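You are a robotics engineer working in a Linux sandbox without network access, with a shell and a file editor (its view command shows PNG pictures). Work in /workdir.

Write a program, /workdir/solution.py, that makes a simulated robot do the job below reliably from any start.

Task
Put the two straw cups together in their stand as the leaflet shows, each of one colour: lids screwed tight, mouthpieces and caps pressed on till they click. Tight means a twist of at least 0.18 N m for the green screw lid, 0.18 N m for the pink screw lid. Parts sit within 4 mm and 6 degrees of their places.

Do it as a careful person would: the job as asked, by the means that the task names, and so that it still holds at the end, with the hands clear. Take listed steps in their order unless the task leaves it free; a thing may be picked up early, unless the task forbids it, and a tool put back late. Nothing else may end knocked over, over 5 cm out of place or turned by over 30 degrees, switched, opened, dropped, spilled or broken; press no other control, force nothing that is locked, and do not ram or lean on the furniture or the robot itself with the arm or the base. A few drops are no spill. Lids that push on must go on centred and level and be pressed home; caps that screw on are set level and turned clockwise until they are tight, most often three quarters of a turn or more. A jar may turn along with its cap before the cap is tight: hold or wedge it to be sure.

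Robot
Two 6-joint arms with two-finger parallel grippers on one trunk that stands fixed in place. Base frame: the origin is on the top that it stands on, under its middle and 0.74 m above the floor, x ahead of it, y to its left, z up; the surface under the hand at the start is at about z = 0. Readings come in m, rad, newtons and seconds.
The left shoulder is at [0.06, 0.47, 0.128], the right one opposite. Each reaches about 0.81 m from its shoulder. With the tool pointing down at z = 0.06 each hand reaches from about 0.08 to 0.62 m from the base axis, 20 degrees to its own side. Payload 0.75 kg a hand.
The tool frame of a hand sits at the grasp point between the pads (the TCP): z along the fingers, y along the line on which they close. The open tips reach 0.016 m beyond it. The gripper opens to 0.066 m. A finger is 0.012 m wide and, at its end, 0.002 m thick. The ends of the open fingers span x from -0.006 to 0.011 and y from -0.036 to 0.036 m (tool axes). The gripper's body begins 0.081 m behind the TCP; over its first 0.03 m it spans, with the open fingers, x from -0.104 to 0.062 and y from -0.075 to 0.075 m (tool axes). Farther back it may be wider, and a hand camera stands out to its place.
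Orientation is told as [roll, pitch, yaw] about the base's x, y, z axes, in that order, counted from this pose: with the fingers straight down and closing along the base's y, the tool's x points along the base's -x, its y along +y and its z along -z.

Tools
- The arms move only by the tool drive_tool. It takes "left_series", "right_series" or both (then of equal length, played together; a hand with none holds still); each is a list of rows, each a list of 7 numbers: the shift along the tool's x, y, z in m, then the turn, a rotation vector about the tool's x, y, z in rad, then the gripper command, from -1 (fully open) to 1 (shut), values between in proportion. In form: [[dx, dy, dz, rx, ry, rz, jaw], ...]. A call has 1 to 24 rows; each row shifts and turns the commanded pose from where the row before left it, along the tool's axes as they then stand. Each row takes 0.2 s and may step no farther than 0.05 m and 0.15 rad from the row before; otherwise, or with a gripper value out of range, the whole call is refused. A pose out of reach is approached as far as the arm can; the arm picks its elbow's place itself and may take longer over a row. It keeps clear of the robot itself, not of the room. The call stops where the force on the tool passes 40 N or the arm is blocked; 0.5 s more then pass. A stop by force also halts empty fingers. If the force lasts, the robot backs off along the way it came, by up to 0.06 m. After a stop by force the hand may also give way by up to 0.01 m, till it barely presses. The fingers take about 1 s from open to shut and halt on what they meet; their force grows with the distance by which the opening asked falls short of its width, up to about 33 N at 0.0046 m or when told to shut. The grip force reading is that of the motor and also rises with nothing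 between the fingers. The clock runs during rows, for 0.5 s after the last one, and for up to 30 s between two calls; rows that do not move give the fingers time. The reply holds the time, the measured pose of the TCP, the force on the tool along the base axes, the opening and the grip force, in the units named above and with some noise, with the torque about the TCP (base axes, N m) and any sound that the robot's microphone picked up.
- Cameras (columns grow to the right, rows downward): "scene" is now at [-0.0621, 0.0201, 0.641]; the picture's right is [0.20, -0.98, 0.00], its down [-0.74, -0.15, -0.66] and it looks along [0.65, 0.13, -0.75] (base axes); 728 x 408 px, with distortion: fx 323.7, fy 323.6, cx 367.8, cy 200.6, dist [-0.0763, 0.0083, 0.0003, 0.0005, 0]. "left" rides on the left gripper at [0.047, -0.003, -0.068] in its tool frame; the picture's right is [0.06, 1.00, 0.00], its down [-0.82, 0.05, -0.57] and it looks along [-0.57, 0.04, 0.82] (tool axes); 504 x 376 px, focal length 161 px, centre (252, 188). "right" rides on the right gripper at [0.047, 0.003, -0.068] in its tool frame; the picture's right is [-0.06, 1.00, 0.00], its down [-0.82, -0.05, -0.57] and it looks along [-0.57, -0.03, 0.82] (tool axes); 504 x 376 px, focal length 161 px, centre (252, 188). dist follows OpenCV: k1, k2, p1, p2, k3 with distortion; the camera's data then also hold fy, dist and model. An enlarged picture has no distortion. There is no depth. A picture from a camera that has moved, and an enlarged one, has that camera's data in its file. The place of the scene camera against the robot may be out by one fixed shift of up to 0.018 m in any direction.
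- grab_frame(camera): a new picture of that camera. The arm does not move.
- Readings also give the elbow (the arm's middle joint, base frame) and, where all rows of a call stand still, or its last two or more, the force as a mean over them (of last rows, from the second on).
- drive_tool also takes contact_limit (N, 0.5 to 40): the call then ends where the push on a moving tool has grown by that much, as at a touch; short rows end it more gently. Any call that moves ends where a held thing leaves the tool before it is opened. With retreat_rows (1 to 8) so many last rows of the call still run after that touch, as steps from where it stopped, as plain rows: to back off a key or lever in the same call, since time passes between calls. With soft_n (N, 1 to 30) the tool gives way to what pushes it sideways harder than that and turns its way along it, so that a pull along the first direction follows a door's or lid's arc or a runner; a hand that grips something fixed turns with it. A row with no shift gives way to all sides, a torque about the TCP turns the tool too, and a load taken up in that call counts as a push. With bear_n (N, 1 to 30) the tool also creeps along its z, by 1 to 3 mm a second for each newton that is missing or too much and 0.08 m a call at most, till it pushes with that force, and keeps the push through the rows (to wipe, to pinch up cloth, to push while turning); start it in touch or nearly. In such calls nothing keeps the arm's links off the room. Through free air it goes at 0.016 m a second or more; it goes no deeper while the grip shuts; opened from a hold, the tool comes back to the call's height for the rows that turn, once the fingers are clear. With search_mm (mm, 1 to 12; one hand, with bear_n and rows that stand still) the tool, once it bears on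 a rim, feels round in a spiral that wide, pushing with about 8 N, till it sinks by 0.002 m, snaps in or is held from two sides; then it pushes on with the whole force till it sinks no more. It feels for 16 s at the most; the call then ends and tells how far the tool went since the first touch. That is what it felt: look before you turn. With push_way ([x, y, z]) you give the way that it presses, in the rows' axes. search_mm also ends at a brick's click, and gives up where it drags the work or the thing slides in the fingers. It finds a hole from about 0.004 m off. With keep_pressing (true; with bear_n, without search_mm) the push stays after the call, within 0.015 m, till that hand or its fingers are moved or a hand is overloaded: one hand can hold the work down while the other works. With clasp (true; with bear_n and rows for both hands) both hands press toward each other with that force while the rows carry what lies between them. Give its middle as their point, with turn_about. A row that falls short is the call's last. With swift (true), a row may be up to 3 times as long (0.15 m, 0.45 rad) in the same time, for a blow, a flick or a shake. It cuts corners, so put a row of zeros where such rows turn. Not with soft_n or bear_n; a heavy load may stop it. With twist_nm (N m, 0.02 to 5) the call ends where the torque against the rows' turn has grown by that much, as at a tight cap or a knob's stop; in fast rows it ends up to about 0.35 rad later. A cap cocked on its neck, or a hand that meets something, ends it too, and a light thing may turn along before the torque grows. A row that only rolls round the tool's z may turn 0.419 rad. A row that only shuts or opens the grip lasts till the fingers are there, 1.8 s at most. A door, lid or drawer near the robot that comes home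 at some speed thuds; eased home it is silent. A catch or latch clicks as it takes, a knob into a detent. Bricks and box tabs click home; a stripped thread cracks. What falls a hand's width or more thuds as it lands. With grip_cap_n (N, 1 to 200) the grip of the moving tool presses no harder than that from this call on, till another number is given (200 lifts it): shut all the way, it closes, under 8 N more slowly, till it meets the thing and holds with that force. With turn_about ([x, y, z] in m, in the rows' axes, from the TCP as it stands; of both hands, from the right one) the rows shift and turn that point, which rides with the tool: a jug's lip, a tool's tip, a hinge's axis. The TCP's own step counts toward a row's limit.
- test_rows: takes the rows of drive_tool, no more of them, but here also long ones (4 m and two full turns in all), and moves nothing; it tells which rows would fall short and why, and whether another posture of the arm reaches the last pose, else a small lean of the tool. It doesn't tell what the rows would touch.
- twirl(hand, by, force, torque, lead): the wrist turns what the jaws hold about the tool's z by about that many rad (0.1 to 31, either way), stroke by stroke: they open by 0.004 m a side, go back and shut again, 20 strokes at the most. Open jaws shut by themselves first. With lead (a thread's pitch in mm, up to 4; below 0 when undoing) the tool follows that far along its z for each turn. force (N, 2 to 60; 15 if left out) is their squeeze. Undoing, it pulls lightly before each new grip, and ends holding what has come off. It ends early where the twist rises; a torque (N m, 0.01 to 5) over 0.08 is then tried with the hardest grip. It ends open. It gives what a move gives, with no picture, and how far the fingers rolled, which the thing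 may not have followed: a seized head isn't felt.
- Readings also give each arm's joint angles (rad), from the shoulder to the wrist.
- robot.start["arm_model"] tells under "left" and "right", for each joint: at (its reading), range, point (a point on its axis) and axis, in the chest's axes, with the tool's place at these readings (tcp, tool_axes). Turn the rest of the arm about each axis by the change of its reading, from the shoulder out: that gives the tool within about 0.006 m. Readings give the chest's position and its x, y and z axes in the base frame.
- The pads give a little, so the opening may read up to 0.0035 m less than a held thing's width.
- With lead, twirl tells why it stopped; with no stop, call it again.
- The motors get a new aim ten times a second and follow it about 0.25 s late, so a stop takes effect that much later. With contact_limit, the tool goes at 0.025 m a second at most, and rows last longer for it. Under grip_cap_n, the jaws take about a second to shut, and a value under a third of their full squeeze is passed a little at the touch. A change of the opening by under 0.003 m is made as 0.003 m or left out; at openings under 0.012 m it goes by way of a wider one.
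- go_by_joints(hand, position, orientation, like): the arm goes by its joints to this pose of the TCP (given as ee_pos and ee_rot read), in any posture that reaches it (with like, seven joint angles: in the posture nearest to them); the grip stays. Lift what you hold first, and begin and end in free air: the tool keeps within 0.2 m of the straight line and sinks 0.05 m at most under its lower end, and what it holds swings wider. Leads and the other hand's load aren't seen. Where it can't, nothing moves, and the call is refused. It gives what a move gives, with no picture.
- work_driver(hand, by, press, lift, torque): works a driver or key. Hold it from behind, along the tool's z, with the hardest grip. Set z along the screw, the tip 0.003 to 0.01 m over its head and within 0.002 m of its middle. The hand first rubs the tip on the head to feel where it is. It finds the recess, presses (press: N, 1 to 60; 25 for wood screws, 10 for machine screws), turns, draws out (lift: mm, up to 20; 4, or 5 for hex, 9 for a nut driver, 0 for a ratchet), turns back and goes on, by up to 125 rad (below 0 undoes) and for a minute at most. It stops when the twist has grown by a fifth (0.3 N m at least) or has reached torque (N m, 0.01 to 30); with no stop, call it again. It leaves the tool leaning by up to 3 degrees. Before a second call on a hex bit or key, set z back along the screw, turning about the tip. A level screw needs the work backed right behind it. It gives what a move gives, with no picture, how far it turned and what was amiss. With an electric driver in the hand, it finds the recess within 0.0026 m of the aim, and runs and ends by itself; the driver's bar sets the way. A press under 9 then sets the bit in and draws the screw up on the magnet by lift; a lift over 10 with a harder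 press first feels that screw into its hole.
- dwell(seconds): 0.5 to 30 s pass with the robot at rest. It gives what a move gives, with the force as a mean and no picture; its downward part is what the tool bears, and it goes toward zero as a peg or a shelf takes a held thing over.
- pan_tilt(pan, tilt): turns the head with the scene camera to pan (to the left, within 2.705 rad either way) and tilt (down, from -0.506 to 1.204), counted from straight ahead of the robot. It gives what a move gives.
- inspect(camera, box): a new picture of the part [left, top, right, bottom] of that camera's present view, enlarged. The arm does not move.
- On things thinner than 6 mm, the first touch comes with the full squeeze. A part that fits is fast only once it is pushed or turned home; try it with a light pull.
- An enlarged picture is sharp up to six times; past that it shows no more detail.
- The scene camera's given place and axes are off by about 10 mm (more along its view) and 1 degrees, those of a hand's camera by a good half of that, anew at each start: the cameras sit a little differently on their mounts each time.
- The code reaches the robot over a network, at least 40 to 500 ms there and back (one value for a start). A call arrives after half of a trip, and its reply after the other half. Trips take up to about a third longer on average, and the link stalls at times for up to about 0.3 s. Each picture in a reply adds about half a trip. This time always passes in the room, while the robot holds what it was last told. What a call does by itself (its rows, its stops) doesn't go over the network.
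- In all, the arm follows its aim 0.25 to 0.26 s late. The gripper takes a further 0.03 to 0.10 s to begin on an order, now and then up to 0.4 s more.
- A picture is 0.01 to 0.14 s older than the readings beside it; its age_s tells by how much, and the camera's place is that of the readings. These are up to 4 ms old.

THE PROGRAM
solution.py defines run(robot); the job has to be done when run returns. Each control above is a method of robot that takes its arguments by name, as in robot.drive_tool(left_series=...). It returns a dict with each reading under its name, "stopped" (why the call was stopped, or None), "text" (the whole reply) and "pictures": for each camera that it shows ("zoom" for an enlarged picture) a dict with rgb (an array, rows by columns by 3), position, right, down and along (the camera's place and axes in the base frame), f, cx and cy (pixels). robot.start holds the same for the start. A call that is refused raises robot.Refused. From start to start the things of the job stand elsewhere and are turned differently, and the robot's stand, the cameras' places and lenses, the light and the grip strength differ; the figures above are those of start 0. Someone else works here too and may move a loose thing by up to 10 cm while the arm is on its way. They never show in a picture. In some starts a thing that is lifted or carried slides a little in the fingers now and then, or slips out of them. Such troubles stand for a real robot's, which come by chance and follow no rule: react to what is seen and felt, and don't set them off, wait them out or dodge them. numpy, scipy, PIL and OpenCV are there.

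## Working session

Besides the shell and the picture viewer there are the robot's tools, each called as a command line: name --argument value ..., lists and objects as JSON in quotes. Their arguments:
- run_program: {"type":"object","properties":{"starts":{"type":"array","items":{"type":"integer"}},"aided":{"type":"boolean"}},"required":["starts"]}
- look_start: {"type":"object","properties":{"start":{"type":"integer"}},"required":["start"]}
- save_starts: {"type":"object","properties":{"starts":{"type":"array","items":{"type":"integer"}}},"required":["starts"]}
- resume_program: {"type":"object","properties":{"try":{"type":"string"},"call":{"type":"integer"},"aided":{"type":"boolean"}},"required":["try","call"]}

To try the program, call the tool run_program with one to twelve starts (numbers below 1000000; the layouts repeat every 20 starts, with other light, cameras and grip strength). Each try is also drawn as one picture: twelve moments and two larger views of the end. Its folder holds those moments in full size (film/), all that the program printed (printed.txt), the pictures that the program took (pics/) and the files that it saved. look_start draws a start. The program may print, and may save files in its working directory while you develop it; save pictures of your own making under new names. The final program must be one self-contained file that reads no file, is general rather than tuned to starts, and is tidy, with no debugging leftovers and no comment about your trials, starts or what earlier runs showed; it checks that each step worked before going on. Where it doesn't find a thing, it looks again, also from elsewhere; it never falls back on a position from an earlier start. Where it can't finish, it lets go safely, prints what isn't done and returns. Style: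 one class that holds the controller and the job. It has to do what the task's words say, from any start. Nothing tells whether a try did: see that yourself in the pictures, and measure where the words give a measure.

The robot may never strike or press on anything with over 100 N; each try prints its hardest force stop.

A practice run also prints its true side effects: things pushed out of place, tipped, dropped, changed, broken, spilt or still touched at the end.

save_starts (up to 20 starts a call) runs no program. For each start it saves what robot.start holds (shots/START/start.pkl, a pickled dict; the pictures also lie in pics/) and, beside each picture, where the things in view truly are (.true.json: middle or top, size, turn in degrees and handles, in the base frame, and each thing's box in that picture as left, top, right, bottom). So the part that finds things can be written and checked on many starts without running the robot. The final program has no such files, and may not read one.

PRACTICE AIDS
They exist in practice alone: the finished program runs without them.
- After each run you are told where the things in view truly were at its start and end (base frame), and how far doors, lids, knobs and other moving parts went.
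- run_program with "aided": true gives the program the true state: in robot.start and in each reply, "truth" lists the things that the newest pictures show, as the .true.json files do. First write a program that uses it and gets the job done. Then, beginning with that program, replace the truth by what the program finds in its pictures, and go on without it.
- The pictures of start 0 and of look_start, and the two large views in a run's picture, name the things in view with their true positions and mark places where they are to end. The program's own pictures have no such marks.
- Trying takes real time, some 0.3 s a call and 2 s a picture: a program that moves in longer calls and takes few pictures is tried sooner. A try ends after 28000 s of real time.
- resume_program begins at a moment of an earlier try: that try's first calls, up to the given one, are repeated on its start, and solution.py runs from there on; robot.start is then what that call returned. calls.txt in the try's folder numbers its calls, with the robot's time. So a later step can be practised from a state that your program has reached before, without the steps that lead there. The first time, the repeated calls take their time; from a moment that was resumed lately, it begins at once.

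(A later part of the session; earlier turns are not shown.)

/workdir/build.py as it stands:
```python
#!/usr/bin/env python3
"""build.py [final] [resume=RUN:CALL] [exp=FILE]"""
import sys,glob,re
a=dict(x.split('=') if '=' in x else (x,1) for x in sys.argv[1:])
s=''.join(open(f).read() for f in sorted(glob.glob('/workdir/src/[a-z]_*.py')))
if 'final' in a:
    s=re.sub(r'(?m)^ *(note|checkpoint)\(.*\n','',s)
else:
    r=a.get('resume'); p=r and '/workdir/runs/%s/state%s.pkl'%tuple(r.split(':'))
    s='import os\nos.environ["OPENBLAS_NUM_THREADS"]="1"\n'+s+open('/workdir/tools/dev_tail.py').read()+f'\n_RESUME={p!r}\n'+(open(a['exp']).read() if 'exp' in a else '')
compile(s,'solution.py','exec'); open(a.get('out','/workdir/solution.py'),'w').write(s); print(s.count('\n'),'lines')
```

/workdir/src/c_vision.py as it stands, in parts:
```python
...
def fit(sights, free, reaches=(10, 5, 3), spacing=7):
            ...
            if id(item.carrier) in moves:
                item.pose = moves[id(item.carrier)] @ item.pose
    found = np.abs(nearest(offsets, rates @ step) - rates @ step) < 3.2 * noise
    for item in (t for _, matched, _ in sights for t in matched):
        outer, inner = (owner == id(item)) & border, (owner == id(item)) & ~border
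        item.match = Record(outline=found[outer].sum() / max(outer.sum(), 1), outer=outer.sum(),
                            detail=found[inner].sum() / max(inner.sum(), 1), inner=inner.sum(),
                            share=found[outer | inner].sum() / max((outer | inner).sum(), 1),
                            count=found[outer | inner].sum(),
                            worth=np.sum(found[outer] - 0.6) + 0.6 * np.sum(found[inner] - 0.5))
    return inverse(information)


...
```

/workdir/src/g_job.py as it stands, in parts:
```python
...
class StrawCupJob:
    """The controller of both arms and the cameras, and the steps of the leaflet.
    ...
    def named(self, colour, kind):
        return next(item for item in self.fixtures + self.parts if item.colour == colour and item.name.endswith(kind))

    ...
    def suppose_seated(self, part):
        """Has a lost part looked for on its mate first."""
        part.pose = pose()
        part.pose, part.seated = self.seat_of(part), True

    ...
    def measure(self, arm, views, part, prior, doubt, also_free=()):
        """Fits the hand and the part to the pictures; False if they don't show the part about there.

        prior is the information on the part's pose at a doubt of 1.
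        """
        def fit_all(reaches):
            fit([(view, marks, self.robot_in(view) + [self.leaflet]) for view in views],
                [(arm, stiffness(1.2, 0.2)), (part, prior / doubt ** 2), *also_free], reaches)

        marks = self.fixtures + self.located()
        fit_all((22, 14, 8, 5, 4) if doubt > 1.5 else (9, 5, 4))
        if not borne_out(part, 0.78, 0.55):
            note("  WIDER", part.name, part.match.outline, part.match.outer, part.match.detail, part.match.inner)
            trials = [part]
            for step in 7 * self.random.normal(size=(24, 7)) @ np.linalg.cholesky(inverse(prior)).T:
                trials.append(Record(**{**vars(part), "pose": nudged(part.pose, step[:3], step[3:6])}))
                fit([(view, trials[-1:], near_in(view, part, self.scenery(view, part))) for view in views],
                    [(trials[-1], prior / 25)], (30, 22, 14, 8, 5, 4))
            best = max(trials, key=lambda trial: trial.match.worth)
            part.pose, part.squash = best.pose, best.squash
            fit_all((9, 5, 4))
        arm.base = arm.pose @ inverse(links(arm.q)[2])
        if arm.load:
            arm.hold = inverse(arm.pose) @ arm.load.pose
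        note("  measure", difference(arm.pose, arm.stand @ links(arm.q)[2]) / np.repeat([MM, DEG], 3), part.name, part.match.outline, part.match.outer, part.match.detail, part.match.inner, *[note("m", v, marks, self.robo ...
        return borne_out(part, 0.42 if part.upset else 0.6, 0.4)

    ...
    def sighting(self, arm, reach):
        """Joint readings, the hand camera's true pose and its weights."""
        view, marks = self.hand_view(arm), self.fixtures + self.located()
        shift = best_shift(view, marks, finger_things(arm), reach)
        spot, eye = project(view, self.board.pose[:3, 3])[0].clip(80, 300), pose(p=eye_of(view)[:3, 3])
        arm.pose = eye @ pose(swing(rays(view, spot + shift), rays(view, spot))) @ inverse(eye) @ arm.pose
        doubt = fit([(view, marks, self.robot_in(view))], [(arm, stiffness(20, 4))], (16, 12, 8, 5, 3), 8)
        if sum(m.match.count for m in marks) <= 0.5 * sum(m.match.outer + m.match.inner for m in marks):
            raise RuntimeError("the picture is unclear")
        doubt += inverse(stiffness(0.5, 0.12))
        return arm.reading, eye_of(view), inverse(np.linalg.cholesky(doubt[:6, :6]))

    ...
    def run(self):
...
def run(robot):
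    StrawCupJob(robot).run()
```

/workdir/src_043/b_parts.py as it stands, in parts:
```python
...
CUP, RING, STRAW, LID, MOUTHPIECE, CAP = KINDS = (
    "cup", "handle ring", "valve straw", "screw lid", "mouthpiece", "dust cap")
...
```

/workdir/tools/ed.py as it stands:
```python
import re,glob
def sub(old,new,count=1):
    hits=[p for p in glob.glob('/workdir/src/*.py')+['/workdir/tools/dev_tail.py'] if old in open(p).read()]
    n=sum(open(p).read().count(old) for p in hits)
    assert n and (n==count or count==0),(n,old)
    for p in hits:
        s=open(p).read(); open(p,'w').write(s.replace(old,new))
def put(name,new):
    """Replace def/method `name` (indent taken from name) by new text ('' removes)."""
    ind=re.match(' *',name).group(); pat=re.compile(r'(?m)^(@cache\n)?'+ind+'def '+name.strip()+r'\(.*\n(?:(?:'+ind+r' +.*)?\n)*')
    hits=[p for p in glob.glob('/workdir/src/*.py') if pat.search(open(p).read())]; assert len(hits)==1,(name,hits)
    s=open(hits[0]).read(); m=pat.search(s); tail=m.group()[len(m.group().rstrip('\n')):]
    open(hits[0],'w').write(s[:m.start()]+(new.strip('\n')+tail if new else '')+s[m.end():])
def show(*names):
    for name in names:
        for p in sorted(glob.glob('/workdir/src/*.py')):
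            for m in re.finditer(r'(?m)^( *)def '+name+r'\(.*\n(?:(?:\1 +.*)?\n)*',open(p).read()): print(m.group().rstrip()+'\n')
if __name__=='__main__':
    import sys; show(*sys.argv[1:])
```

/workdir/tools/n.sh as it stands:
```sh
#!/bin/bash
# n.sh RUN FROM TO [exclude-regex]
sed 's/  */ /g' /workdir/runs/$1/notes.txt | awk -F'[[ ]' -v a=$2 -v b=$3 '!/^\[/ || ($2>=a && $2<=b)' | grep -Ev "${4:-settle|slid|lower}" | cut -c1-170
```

resume_program --try "036_start204" --call 626 --aided true

```text
start 204: the program ran to its end; ended at 1213 s after 167 calls; force stops 2, the hardest at 42 N; side effects: none; picture: runs/047_start204/film.png
truly, at the start (base frame, m): green cup middle [0.127, 0.084, 0.046], turned 166.0 degrees; green handle ring middle [0.394, 0.352, 0.028], turned -120.0 degrees; green valve straw middle [0.475, 0.228, 0.024], turned -75.0 degrees; pink cup middle [0.463, -0.036, 0.055], turned 121.0 degrees; pink handle ring middle [0.438, -0.285, 0.039], turned -90.0 degrees; pink valve straw middle [0.162, -0.205, 0.057], turned 94.0 degrees; green screw lid middle [0.275, 0.29, 0.023], turned -90.0 degrees; green mouthpiece middle [0.476, -0.125, 0.017], turned -65.0 degrees; green dust cap middle [0.526, 0.323, 0.025], turned -36.0 degrees; pink screw lid middle [0.275, -0.29, 0.023], turned -90.0 degrees; pink mouthpiece middle [0.26, 0.028, 0.017], turned -2.0 degrees; pink dust cap middle [0.224, -0.025, 0.031], turned -68.0 degrees; white cup stand middle [0.36, 0.0, 0.024], turned -90.0 degrees; straw cup board middle [0.36, 0.0, 0.044], turned -90.0 degrees; straw cup leaflet middle [0.637, 0.003, 0.133], turned -90.0 degrees
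truly, at the end (base frame, m): green cup middle [0.361, 0.07, 0.065], turned -170.0 degrees; green handle ring middle [0.361, 0.07, 0.074], turned -90.0 degrees; green valve straw middle [0.361, 0.069, 0.088], turned -72.0 degrees; pink cup middle [0.363, -0.067, 0.065], turned 128.0 degrees; pink handle ring middle [0.363, -0.067, 0.074], turned -90.0 degrees; pink valve straw middle [0.363, -0.068, 0.088], turned 90.0 degrees; green screw lid middle [0.361, 0.07, 0.111], turned 72.0 degrees; green mouthpiece middle [0.476, -0.125, 0.017], turned -65.0 degrees; green dust cap middle [0.526, 0.323, 0.025], turned -36.0 degrees; pink screw lid middle [0.363, -0.067, 0.111], turned 101.0 degrees; pink mouthpiece middle [0.26, 0.028, 0.017], turned -2.0 degrees; pink dust cap middle [0.105, 0.346, 0.022], turned -74.0 degrees; yellow t-shirt middle [0.335, 0.618, 0.032], its own corners (two of the hem, then the upper outer ends) [[0.34, 0.539, 0.001], [0.332, 0.611, 0.001], [0.434, 0.667, 0.001], [0.259, 0.563, 0.001]], the middle of its top edge [0.358, 0.702, 0.005], 21% lying open
Not done: the green mouthpiece (not begun).
Not done: the pink mouthpiece (not begun).
Not done: the green dust cap (not begun).
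Not done: the pink dust cap (not begun).
```

```bash
cd /workdir; grep -E "TROUBLE|found|plan|handles|gripped|in hand|rival|stand" runs/047_start204/notes.txt | head -30 | cut -c1-150; cd tools; cat > /tmp/e.py <<'E'
from ed import *
sub('''            best = max(trials, key=lambda trial: trial.match.worth)
            part.pose''','''            best = max((trial for trial in trials if trial.match.total >= part.match.total / 3),
                       key=lambda trial: trial.match.worth)
            part.pose''')
sub('''                            count=found[outer | inner].sum(),
''','''                            count=found[outer | inner].sum(), total=(outer | inner).sum(),
''')
sub("0.5 * sum(m.match.outer + m.match.inner for m in marks)","0.5 * sum(m.match.total for m in marks)")
E
PYTHONPATH=. python3 /tmp/e.py; cd ..; cat > exp/e11.py <<'E'
def _experiment(job):
    for k in (CUP,RING,STRAW):
        p=job.named("pink",k); job.suppose_seated(p); p.done=True; p.carrier=None if k==CUP else job.named("pink",CUP)
    nxt=StrawCupJob.next_part; last=job.named("pink",RING)
    StrawCupJob.next_part=lambda self: None if last.done and last.tries or sum(p.tries for p in self.parts)>12 else nxt(self)
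    job.run()
E
./build.py resume=043_start307:52 exp=exp/e11.py
```

```text
[631 o0]   stand [-0.08 -0.67 -0.    0.   -0.    0.03]
[631 o0] TROUBLE the pink cup has been upset
[636 o0]   stand [-0.09 -0.64 -0.    0.   -0.    0.03]
[636 o0] found pink cup [ 350.76 -144.12   51.69] 114.57 True 0.91 0.00 0.94
[636 o1] plan pink cup right 1.09 0.00 0.59 0.50 tilt 57.85 60.00  52.00 65.00 0
[639 o3]   rival [ 351.93 -144.53   50.03] 114.20 70.00 63.80
[646 o3]   gripped 60.20 52.00 15.30
[648 o4]   in hand [ 3.52  0.36  4.53  6.36 -2.24  0.59] 0.28
[694 o14] TROUBLE the pink cup doesn't sit right
[699 o14]   stand [ 0.19 -0.28 -0.    0.    0.   -0.23]
[699 o15] plan pink cup right 0.05 0.00 0.04 0.01 tilt 12.44 10.00  52.00 65.00 0
[702 o17]   rival [372.12 -72.71  82.53] 1.87 26.00 31.30
[707 o17]   gripped 58.30 52.00 15.20
[709 o18]   in hand [0.63 0.03 1.06 0.4  1.11 0.06] 0.00
[752 o28]   handles 58.23 (-55 -55 -51 -33 -12 5 10 9 10 9 10 0 -19 -49 -50 -55 -56 -55)
[782 o34]   handles 41.52 (9 6 10 7 8 4 -14 -37 -52 -57 -57 -56 -57 -51 -48 -35 19 0)
[784 o34]   handles 0.18 (-10 1 4 3 4 4 3 -4 -37 -54 -53 -54 -57 47 47 47 -40 -32)
[793 o36]   stand [ 0.24 -0.19  0.    0.    0.   -0.16]
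2125 lines
```

resume_program --try "043_start307" --call 52 --aided true

```text
start 307: the program ran to its end; ended at 634 s after 351 calls; force stops 0; side effects: none; picture: runs/048_start307/film.png
truly, at the start (base frame, m): green cup middle [0.461, 0.121, 0.055], turned -112.0 degrees; green handle ring middle [0.403, 0.243, 0.033], turned -16.0 degrees; green valve straw middle [0.186, 0.091, 0.057], turned 85.0 degrees; pink cup middle [0.227, -0.291, 0.055], turned -124.0 degrees; pink handle ring middle [0.438, -0.385, 0.039], turned -90.0 degrees; pink valve straw middle [0.464, -0.207, 0.025], turned -107.0 degrees; green screw lid middle [0.28, 0.113, 0.023], turned -124.0 degrees; green mouthpiece middle [0.452, -0.144, 0.017], turned 95.0 degrees; green dust cap middle [0.246, 0.007, 0.031], turned 167.0 degrees; pink screw lid middle [0.275, -0.39, 0.023], turned -90.0 degrees; pink mouthpiece middle [0.53, -0.273, 0.008], turned -150.0 degrees; pink dust cap middle [0.477, -0.066, 0.031], turned 132.0 degrees; white cup stand middle [0.36, -0.1, 0.024], turned -90.0 degrees; straw cup board middle [0.36, -0.1, 0.044], turned -90.0 degrees; straw cup leaflet middle [0.642, -0.082, 0.133], turned -91.0 degrees
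truly, at the end (base frame, m): green cup middle [0.361, -0.032, 0.065], turned -113.0 degrees; green handle ring middle [0.361, -0.032, 0.074], turned -89.0 degrees; green valve straw middle [0.186, 0.091, 0.057], turned 85.0 degrees; pink cup middle [0.358, -0.168, 0.065], turned -121.0 degrees; pink handle ring middle [0.359, -0.168, 0.074], turned -91.0 degrees; pink valve straw middle [0.464, -0.21, 0.024], turned -107.0 degrees; green screw lid middle [0.28, 0.113, 0.023], turned -124.0 degrees; green mouthpiece middle [0.452, -0.144, 0.017], turned 95.0 degrees; green dust cap middle [0.243, 0.008, 0.031], turned 168.0 degrees; pink screw lid middle [0.275, -0.39, 0.023], turned -90.0 degrees; pink mouthpiece middle [0.53, -0.273, 0.008], turned -150.0 degrees; pink dust cap middle [0.46, -0.045, 0.031], turned 129.0 degrees; yellow t-shirt middle [0.335, 0.518, 0.032], its own corners (two of the hem, then the upper outer ends) [[0.34, 0.439, 0.001], [0.332, 0.511, 0.001], [0.434, 0.567, 0.001], [0.259, 0.463, 0.001]], the middle of its top edge [0.358, 0.602, 0.005], 21% lying open
Not done: the green valve straw (not begun).
Not done: the pink valve straw (the cup was upset).
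Not done: the green screw lid (not begun).
Not done: the pink screw lid (not begun).
Not done: the green mouthpiece (not begun).
Not done: the pink mouthpiece (not begun).
Not done: the green dust cap (not begun).
Not done: the pink dust cap (not begun).
```

```bash
cd /workdir; grep -E "TROUBLE|found|plan|handles|gripped" runs/048_start307/notes.txt | head -30 | cut -c1-150; tools/n.sh 047_start204 648 694 'slid|settle' | cut -c1-150 | head -70
```

```text
[56 o0] TROUBLE the pink cup has been upset
[60 o0] found green cup [470.4  111.63  55.68] 0.79 True 0.91 0.02 0.80
[60 o0] found pink cup [ 233.44 -297.88   72.66] 0.88 False 0.88 0.03 0.70
[60 o1] plan green cup left 0.11 0.00 0.06 0.05 tilt 20.78 20.00  52.00 65.00 0
[69 o3]   gripped 50.70 52.00 16.10
[114 o14] found green handle ring [412.3  230.6   32.31] 10.53 True 0.77 0.05 0.98
[114 o14] found pink dust cap [469.68 -54.19  30.95] 90.09 True 0.58 0.01 1.00
[114 o14] found pink cup [ 233.45 -297.84   72.67] 0.93 False 0.88 0.03 0.69
[114 o15] plan pink cup right 0.00 0.00 0.00 0.00 tilt 0.93 0.00  52.00 65.00 0
[122 o17]   gripped 50.30 52.00 15.60
[168 o30] TROUBLE the pink cup isn't where it should be
[173 o30] found pink cup [ 351.32 -169.66   82.13] 174.39 False 0.63 0.04 0.43
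[173 o31] plan pink cup right 5.75 1.50 1.93 inf tilt 56.49 120.00 (STOPOVER [ 0.1  -0.04  0.03] 87.00) 58.60 66.00 0
[176 o33] TROUBLE the pink cup is gone
[183 o34] found pink valve straw [ 436.42 -219.55   27.44] 75.00 False 0.28 -0.00 0.00
[185 o35] found pink cup [ 391.17 -230.45   76.42] 55.74 False 0.62 0.00 0.70
[186 o36] plan pink cup right 0.45 0.00 0.31 0.14 tilt 25.74 30.00  52.00 65.00 0
[189 o38] TROUBLE the pink cup is gone
[198 o40] found pink cup [ 404.29 -294.05   69.01] 75.69 False 0.74 0.01 0.70
[199 o41] plan pink cup right 0.51 0.00 0.46 0.05 tilt 55.69 20.00  52.00 65.00 0
[202 o43] TROUBLE the pink cup is gone
[213 o46] found pink cup [ 400.04 -261.07   74.  ] 5.68 False 0.49 -0.00 1.00
[214 o47] plan pink cup right 0.27 0.00 0.26 0.01 tilt 4.51 10.00  52.00 65.00 0
[217 o49] TROUBLE the pink cup is gone
[239 o57] found pink handle ring [ 443.71 -394.21   39.53] 0.81 False 0.33 0.01 1.00
[239 o57] found pink cup [ 484.68 -249.32   72.77] 98.17 False 0.21 0.04 0.75
[240 o58] plan pink cup right 1.36 0.00 0.96 0.40 tilt 73.28 50.00  52.00 65.00 0
[243 o60] TROUBLE the pink cup is gone
[254 o63] found pink cup [ 412.15 -244.56   40.39] 89.92 False 0.31 0.00 1.00
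[255 o64] plan pink cup right 2.03 0.30 1.36 0.67 tilt 43.92 70.00  52.00 65.00 0
[648 o3] WIDER pink cup 0.79 38 0.42 60
[648 o4] measure [ 0.15 0.34 0.76 0. -0.12 0.29] pink cup 0.94 49 0.83 82 
[648 o4] in hand [ 3.52 0.36 4.53 6.36 -2.24 0.59] 0.28
[652 o6] measure [-0.1 0.35 0.67 -0.17 -0.06 -0.08] pink cup 0.80 158 0.85 288 
[652 o6] off pink cup [ 1.17 1.28 49.88] 0.80 0.00 mate [ 1.45 -67.58 19. ] 0.00
[655 o8] measure [ 0.32 0.23 0.54 -0.15 -0.06 -0.16] pink cup 0.76 153 0.83 299 
[655 o8] off pink cup [ 1.98 -0.08 32.72] 0.33 0.00 mate [ 1.72 -67.53 19. ] 0.00
[655 o8] lower [-1.98 0.08 -9.72] 5.42 (3.00 0.90 1.20)
[656 o8] lower [-0.46 -0.75 -8.63] 4.32 (1.80 0.30 0.70)
[657 o8] lower [ 0.21 -0.18 -7.83] 5.32 (3.00 2.80 0.60)
[658 o8] lower [ 0.24 -0.66 -7.71] 6.92 (2.00 0.50 1.30)
[659 o8] lower [ 0.01 -0.53 -6.78] 7.82 (-0.30 -0.80 0.80)
[660 o8] lower [ 0.7 -0.81 -4.72] 7.42 (1.70 1.00 2.20)
[661 o8] lower [ 0.54 0.08 -2.93] 7.42 (1.30 1.40 1.00)
[662 o8] lower [ 0.35 -0.14 -1.45] 7.72 (1.00 0.70 1.40)
[663 o8] lower [0.77 0.65 1.16] 6.92 (-1.30 -1.00 0.90)
[665 o8] WIDER pink cup 0.76 149 0.83 302
[665 o10] measure [ 0.46 0.42 -0.35 -0.07 0. -0.42] pink cup 0.77 150 0.84 304 
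[665 o10] off pink cup [-0.34 0.01 21.38] 0.60 0.00 mate [ 1.72 -67.53 19. ] 0.00
[665 o10] lower [ 0.34 -0.01 -6.38] 6.92 (-1.30 -1.00 0.90)
[666 o10] lower [-0.14 -0.13 -4.79] 6.52 (-0.30 -0.90 1.50)
[667 o10] lower [-0.09 -0.63 -3.43] 6.32 (-0.70 -0.40 1.20)
[668 o10] lower [-0.69 -0.99 -3.46] 7.52 (0.50 1.60 1.40)
[669 o10] lower [-0.77 0.02 -1.91] 7.12 (0.50 1.00 0.90)
[670 o10] lower [-0.77 0.05 -1.01] 7.42 (0.90 0.10 1.40)
[671 o10] lower [-0.11 0.16 0.57] 7.02 (1.90 0.70 1.20)
[673 o10] WIDER pink cup 0.75 126 0.83 302
[673 o12] measure [ 0.26 -0.12 0.1 -0.2 0.04 -0.43] pink cup 0.74 126 0.83 302 
[673 o12] off pink cup [ 0.59 -0.47 14.8 ] 1.12 0.00 mate [ 1.7 -67.52 19. ] 0.00
[673 o12] lower [ -0.59 0.47 -14.8 ] 7.02 (1.90 0.70 1.20)
[674 o12] lower [ 2.07 0.24 -13.09] 7.32 (-0.40 -0.60 1.00)
[675 o12] lower [ 2.05 0.83 -11.36] 5.62 (-2.70 -1.40 0.80)
[676 o12] lower [ 1.89 1.25 -9.54] 3.82 (-6.00 -3.50 0.30)
[677 o12] lower [ 2.36 0.72 -9.61] 3.92 (-8.00 -3.80 -0.10)
[678 o12] lower [ 2.03 -0.5 -9.74] 4.02 (-8.10 -4.70 -0.40)
[679 o12] lower [ 1.41 -0.85 -9.6 ] 3.92 (-8.10 -3.30 0.30)
[680 o12] lower [ 1.28 -1.16 -9.4 ] 3.72 (-7.00 -3.60 0.00)
[681 o12] lower [ 1.07 -0.86 -9.4 ] 3.72 (-6.90 -2.90 0.50)
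[682 o12] lower [ 0.98 -0.5 -8.41] 4.72 (-8.10 -4.40 1.40)
[683 o12] lower [ 0.84 -1.05 -6.87] 5.12 (-7.60 -3.20 3.10)
[684 o12] lower [ 0.96 -0.92 -4.89] 5.12 (-8.50 -3.50 4.10)
[685 o12] lower [ 0.49 -0.76 -3.03] 5.22 (-9.20 -4.40 3.90)
[686 o12] lower [ 0.53 -1.11 -3.01] 7.12 (-7.90 -3.90 5.20)
[687 o12] lower [ 0.23 -1.46 -2.48] 8.52 (-7.80 -3.40 5.90)
[688 o12] lower [-0.53 -1.25 -2.18] 10.22 (-6.60 -1.40 6.20)
[694 o12] WIDER pink cup 0.67 173 0.73 357
[694 o14] measure [ 0.49 -0.59 1.28 0.13 0.14 0.05] pink cup 0.69 175 0.74 353 
[694 o14] off pink cup [2.7 4.39 0.36] 2.71 0.00 mate [ 3.3 -67.06 19. ] 0.00
[694 o14] TROUBLE the pink cup doesn't sit right
[694 o14] checkpoint 1066.00
```

```bash
cd /workdir; tools/n.sh 048_start307 114 170 'slid|settle|lower' | cut -c1-150; tools/n.sh 048_start307 256 300 'slid|settle|lower' | cut -c1-150 | head -30
```

```text
[114 o14] stand [-0.31 -0.02 -0. -0. -0. 0.01]
[114 o14] found green handle ring [412.3 230.6 32.31] 10.53 True 0.77 0.05 0.98
[114 o14] found pink dust cap [469.68 -54.19 30.95] 90.09 True 0.58 0.01 1.00
[114 o14] found pink cup [ 233.45 -297.84 72.67] 0.93 False 0.88 0.03 0.69
[114 o15] plan pink cup right 0.00 0.00 0.00 0.00 tilt 0.93 0.00 52.00 65.00 0
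[117 o15] WIDER pink cup 0.65 93 0.53 76
[117 o17] measure [-0.67 -0.56 -0.67 0.09 -0.27 -0.06] pink cup 0.65 91 0.51 76 
[117 o17] rival [ 234.83 -298.66 70.12] 1.13 4.40 5.00
[117 o17] pick moved [ 1.61 -0.73 -2.76 -0.23 0.18 -0.02] 30.00 30.00
[122 o17] gripped 50.30 52.00 15.60
[124 o17] WIDER pink cup 0.80 59 0.20 65
[124 o18] measure [-0.24 0.03 -0.55 0.03 -0.26 -0.1 ] pink cup 0.79 58 0.48 66 
[124 o18] in hand [-0.84 0.04 -0.14 -1.33 0.72 -1.21] 9.41
[127 o18] WIDER pink cup 0.67 162 0.42 188
[127 o20] measure [-1.26 -1.16 0.47 0.72 -0.7 -0.3 ] pink cup 0.68 164 0.46 191 
[127 o20] off pink cup [-1.52 -1.12 44.74] 1.21 9.30 mate [ -0.2 -68. 19. ] 0.00
[130 o20] WIDER pink cup 0.59 152 0.51 197
[130 o22] measure [-1.08 -1.83 0.84 1.18 -0.83 -0.23] pink cup 0.67 145 0.54 189 
[130 o22] off pink cup [ 3.68 -3.22 29.22] 2.24 6.60 mate [ -0.12 -68.09 19. ] 0.00
[133 o22] WIDER pink cup 0.61 155 0.53 191
[133 o24] measure [-1.31 -1.61 0.68 1.02 -0.83 -0.36] pink cup 0.66 152 0.52 193 
[133 o24] off pink cup [-2.45 1.15 32.5 ] 2.08 8.20 mate [ -0.1 -68.08 19. ] 0.00
[144 o24] WIDER pink cup 0.61 155 0.53 193
[144 o26] measure [-1.39 -2.21 1.6 1.47 -0.88 -0.31] pink cup 0.56 154 0.53 192 
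[144 o26] off pink cup [-0.69 -0.24 22.56] 2.09 6.53 mate [ -0.15 -68.08 19. ] 0.00
[154 o26] WIDER pink cup 0.58 154 0.52 189
[154 o28] measure [-1.3 -1.94 1.14 1.41 -0.88 -0.36] pink cup 0.61 147 0.54 195 
[154 o28] off pink cup [ 3.36 -1.4 12.05] 0.31 5.86 mate [ -0.15 -68.01 19. ] 0.00
[168 o28] WIDER pink cup 0.31 120 0.48 190
[168 o30] measure [-1.42 -0.75 0.38 0.5 -0.67 -0.31] pink cup 0.37 124 0.48 196 
[168 o30] TROUBLE the pink cup isn't where it should be
[168 o30] checkpoint 258.40
[258 o64] WIDER pink cup 0.05 91 0.33 57
[258 o66] measure [ 0.28 -0.54 0.04 0.02 -0.08 0.23] pink cup 0.21 43 0.49 63 
[258 o66] rival [ 371.53 -159.03 74.54] 56.46 -72.30 -17.10
[258 o66] TROUBLE the pink cup is gone
[258 o66] checkpoint 444.70
[263 o66] stand [-0.43 -0.07 -0. -0. -0. -0.09]
[289 o79] TROUBLE the pink cup is nowhere to be seen
[289 o79] checkpoint 504.50
[292 o79] WIDER pink cup 0.46 117 0.42 226
[292 o81] measure [-1.24 1.27 -0.12 -0.27 -0.51 -0.17] pink cup 0.43 116 0.41 226 
[292 o81] off pink cup [-1.28 0.23 -0.16] 0.57 0.00 mate [ -0.39 -67.91 19. ] 0.00
[292 o81] checkpoint 507.80
[293 o81] handles 69.28 (-67 -68 -57 -39 -18 -15 -20 -14 -22 -23 -31 -54 -69 -68 -68 -64 -67 -65)
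[293 o81] checkpoint 507.80
[298 o81] stand [ 0.14 -0.2 0. -0. 0. 0.3 ]
[298 o81] found pink handle ring [ 444.54 -394.31 38.56] 0.15 True 0.90 0.01 0.98
[298 o81] found pink valve straw [ 470.03 -218.98 24.64] 69.44 False 0.31 0.00 1.00
[298 o82] plan green handle ring left 0.14 0.00 0.08 0.06 tilt 22.38 20.00 7.00 20.00 0
```

```bash
cd /workdir && ls && wc -l src/*.py
```

```text
build.py
exp
final_v1.py
pics
runs
shots
solution.py
src
src_030
src_041
src_043
start0
tools
   199 src/a_geom.py
    87 src/b_parts.py
   328 src/c_vision.py
   228 src/d_find.py
   132 src/e_arm.py
   140 src/f_plan.py
   892 src/g_job.py
  2006 total
```

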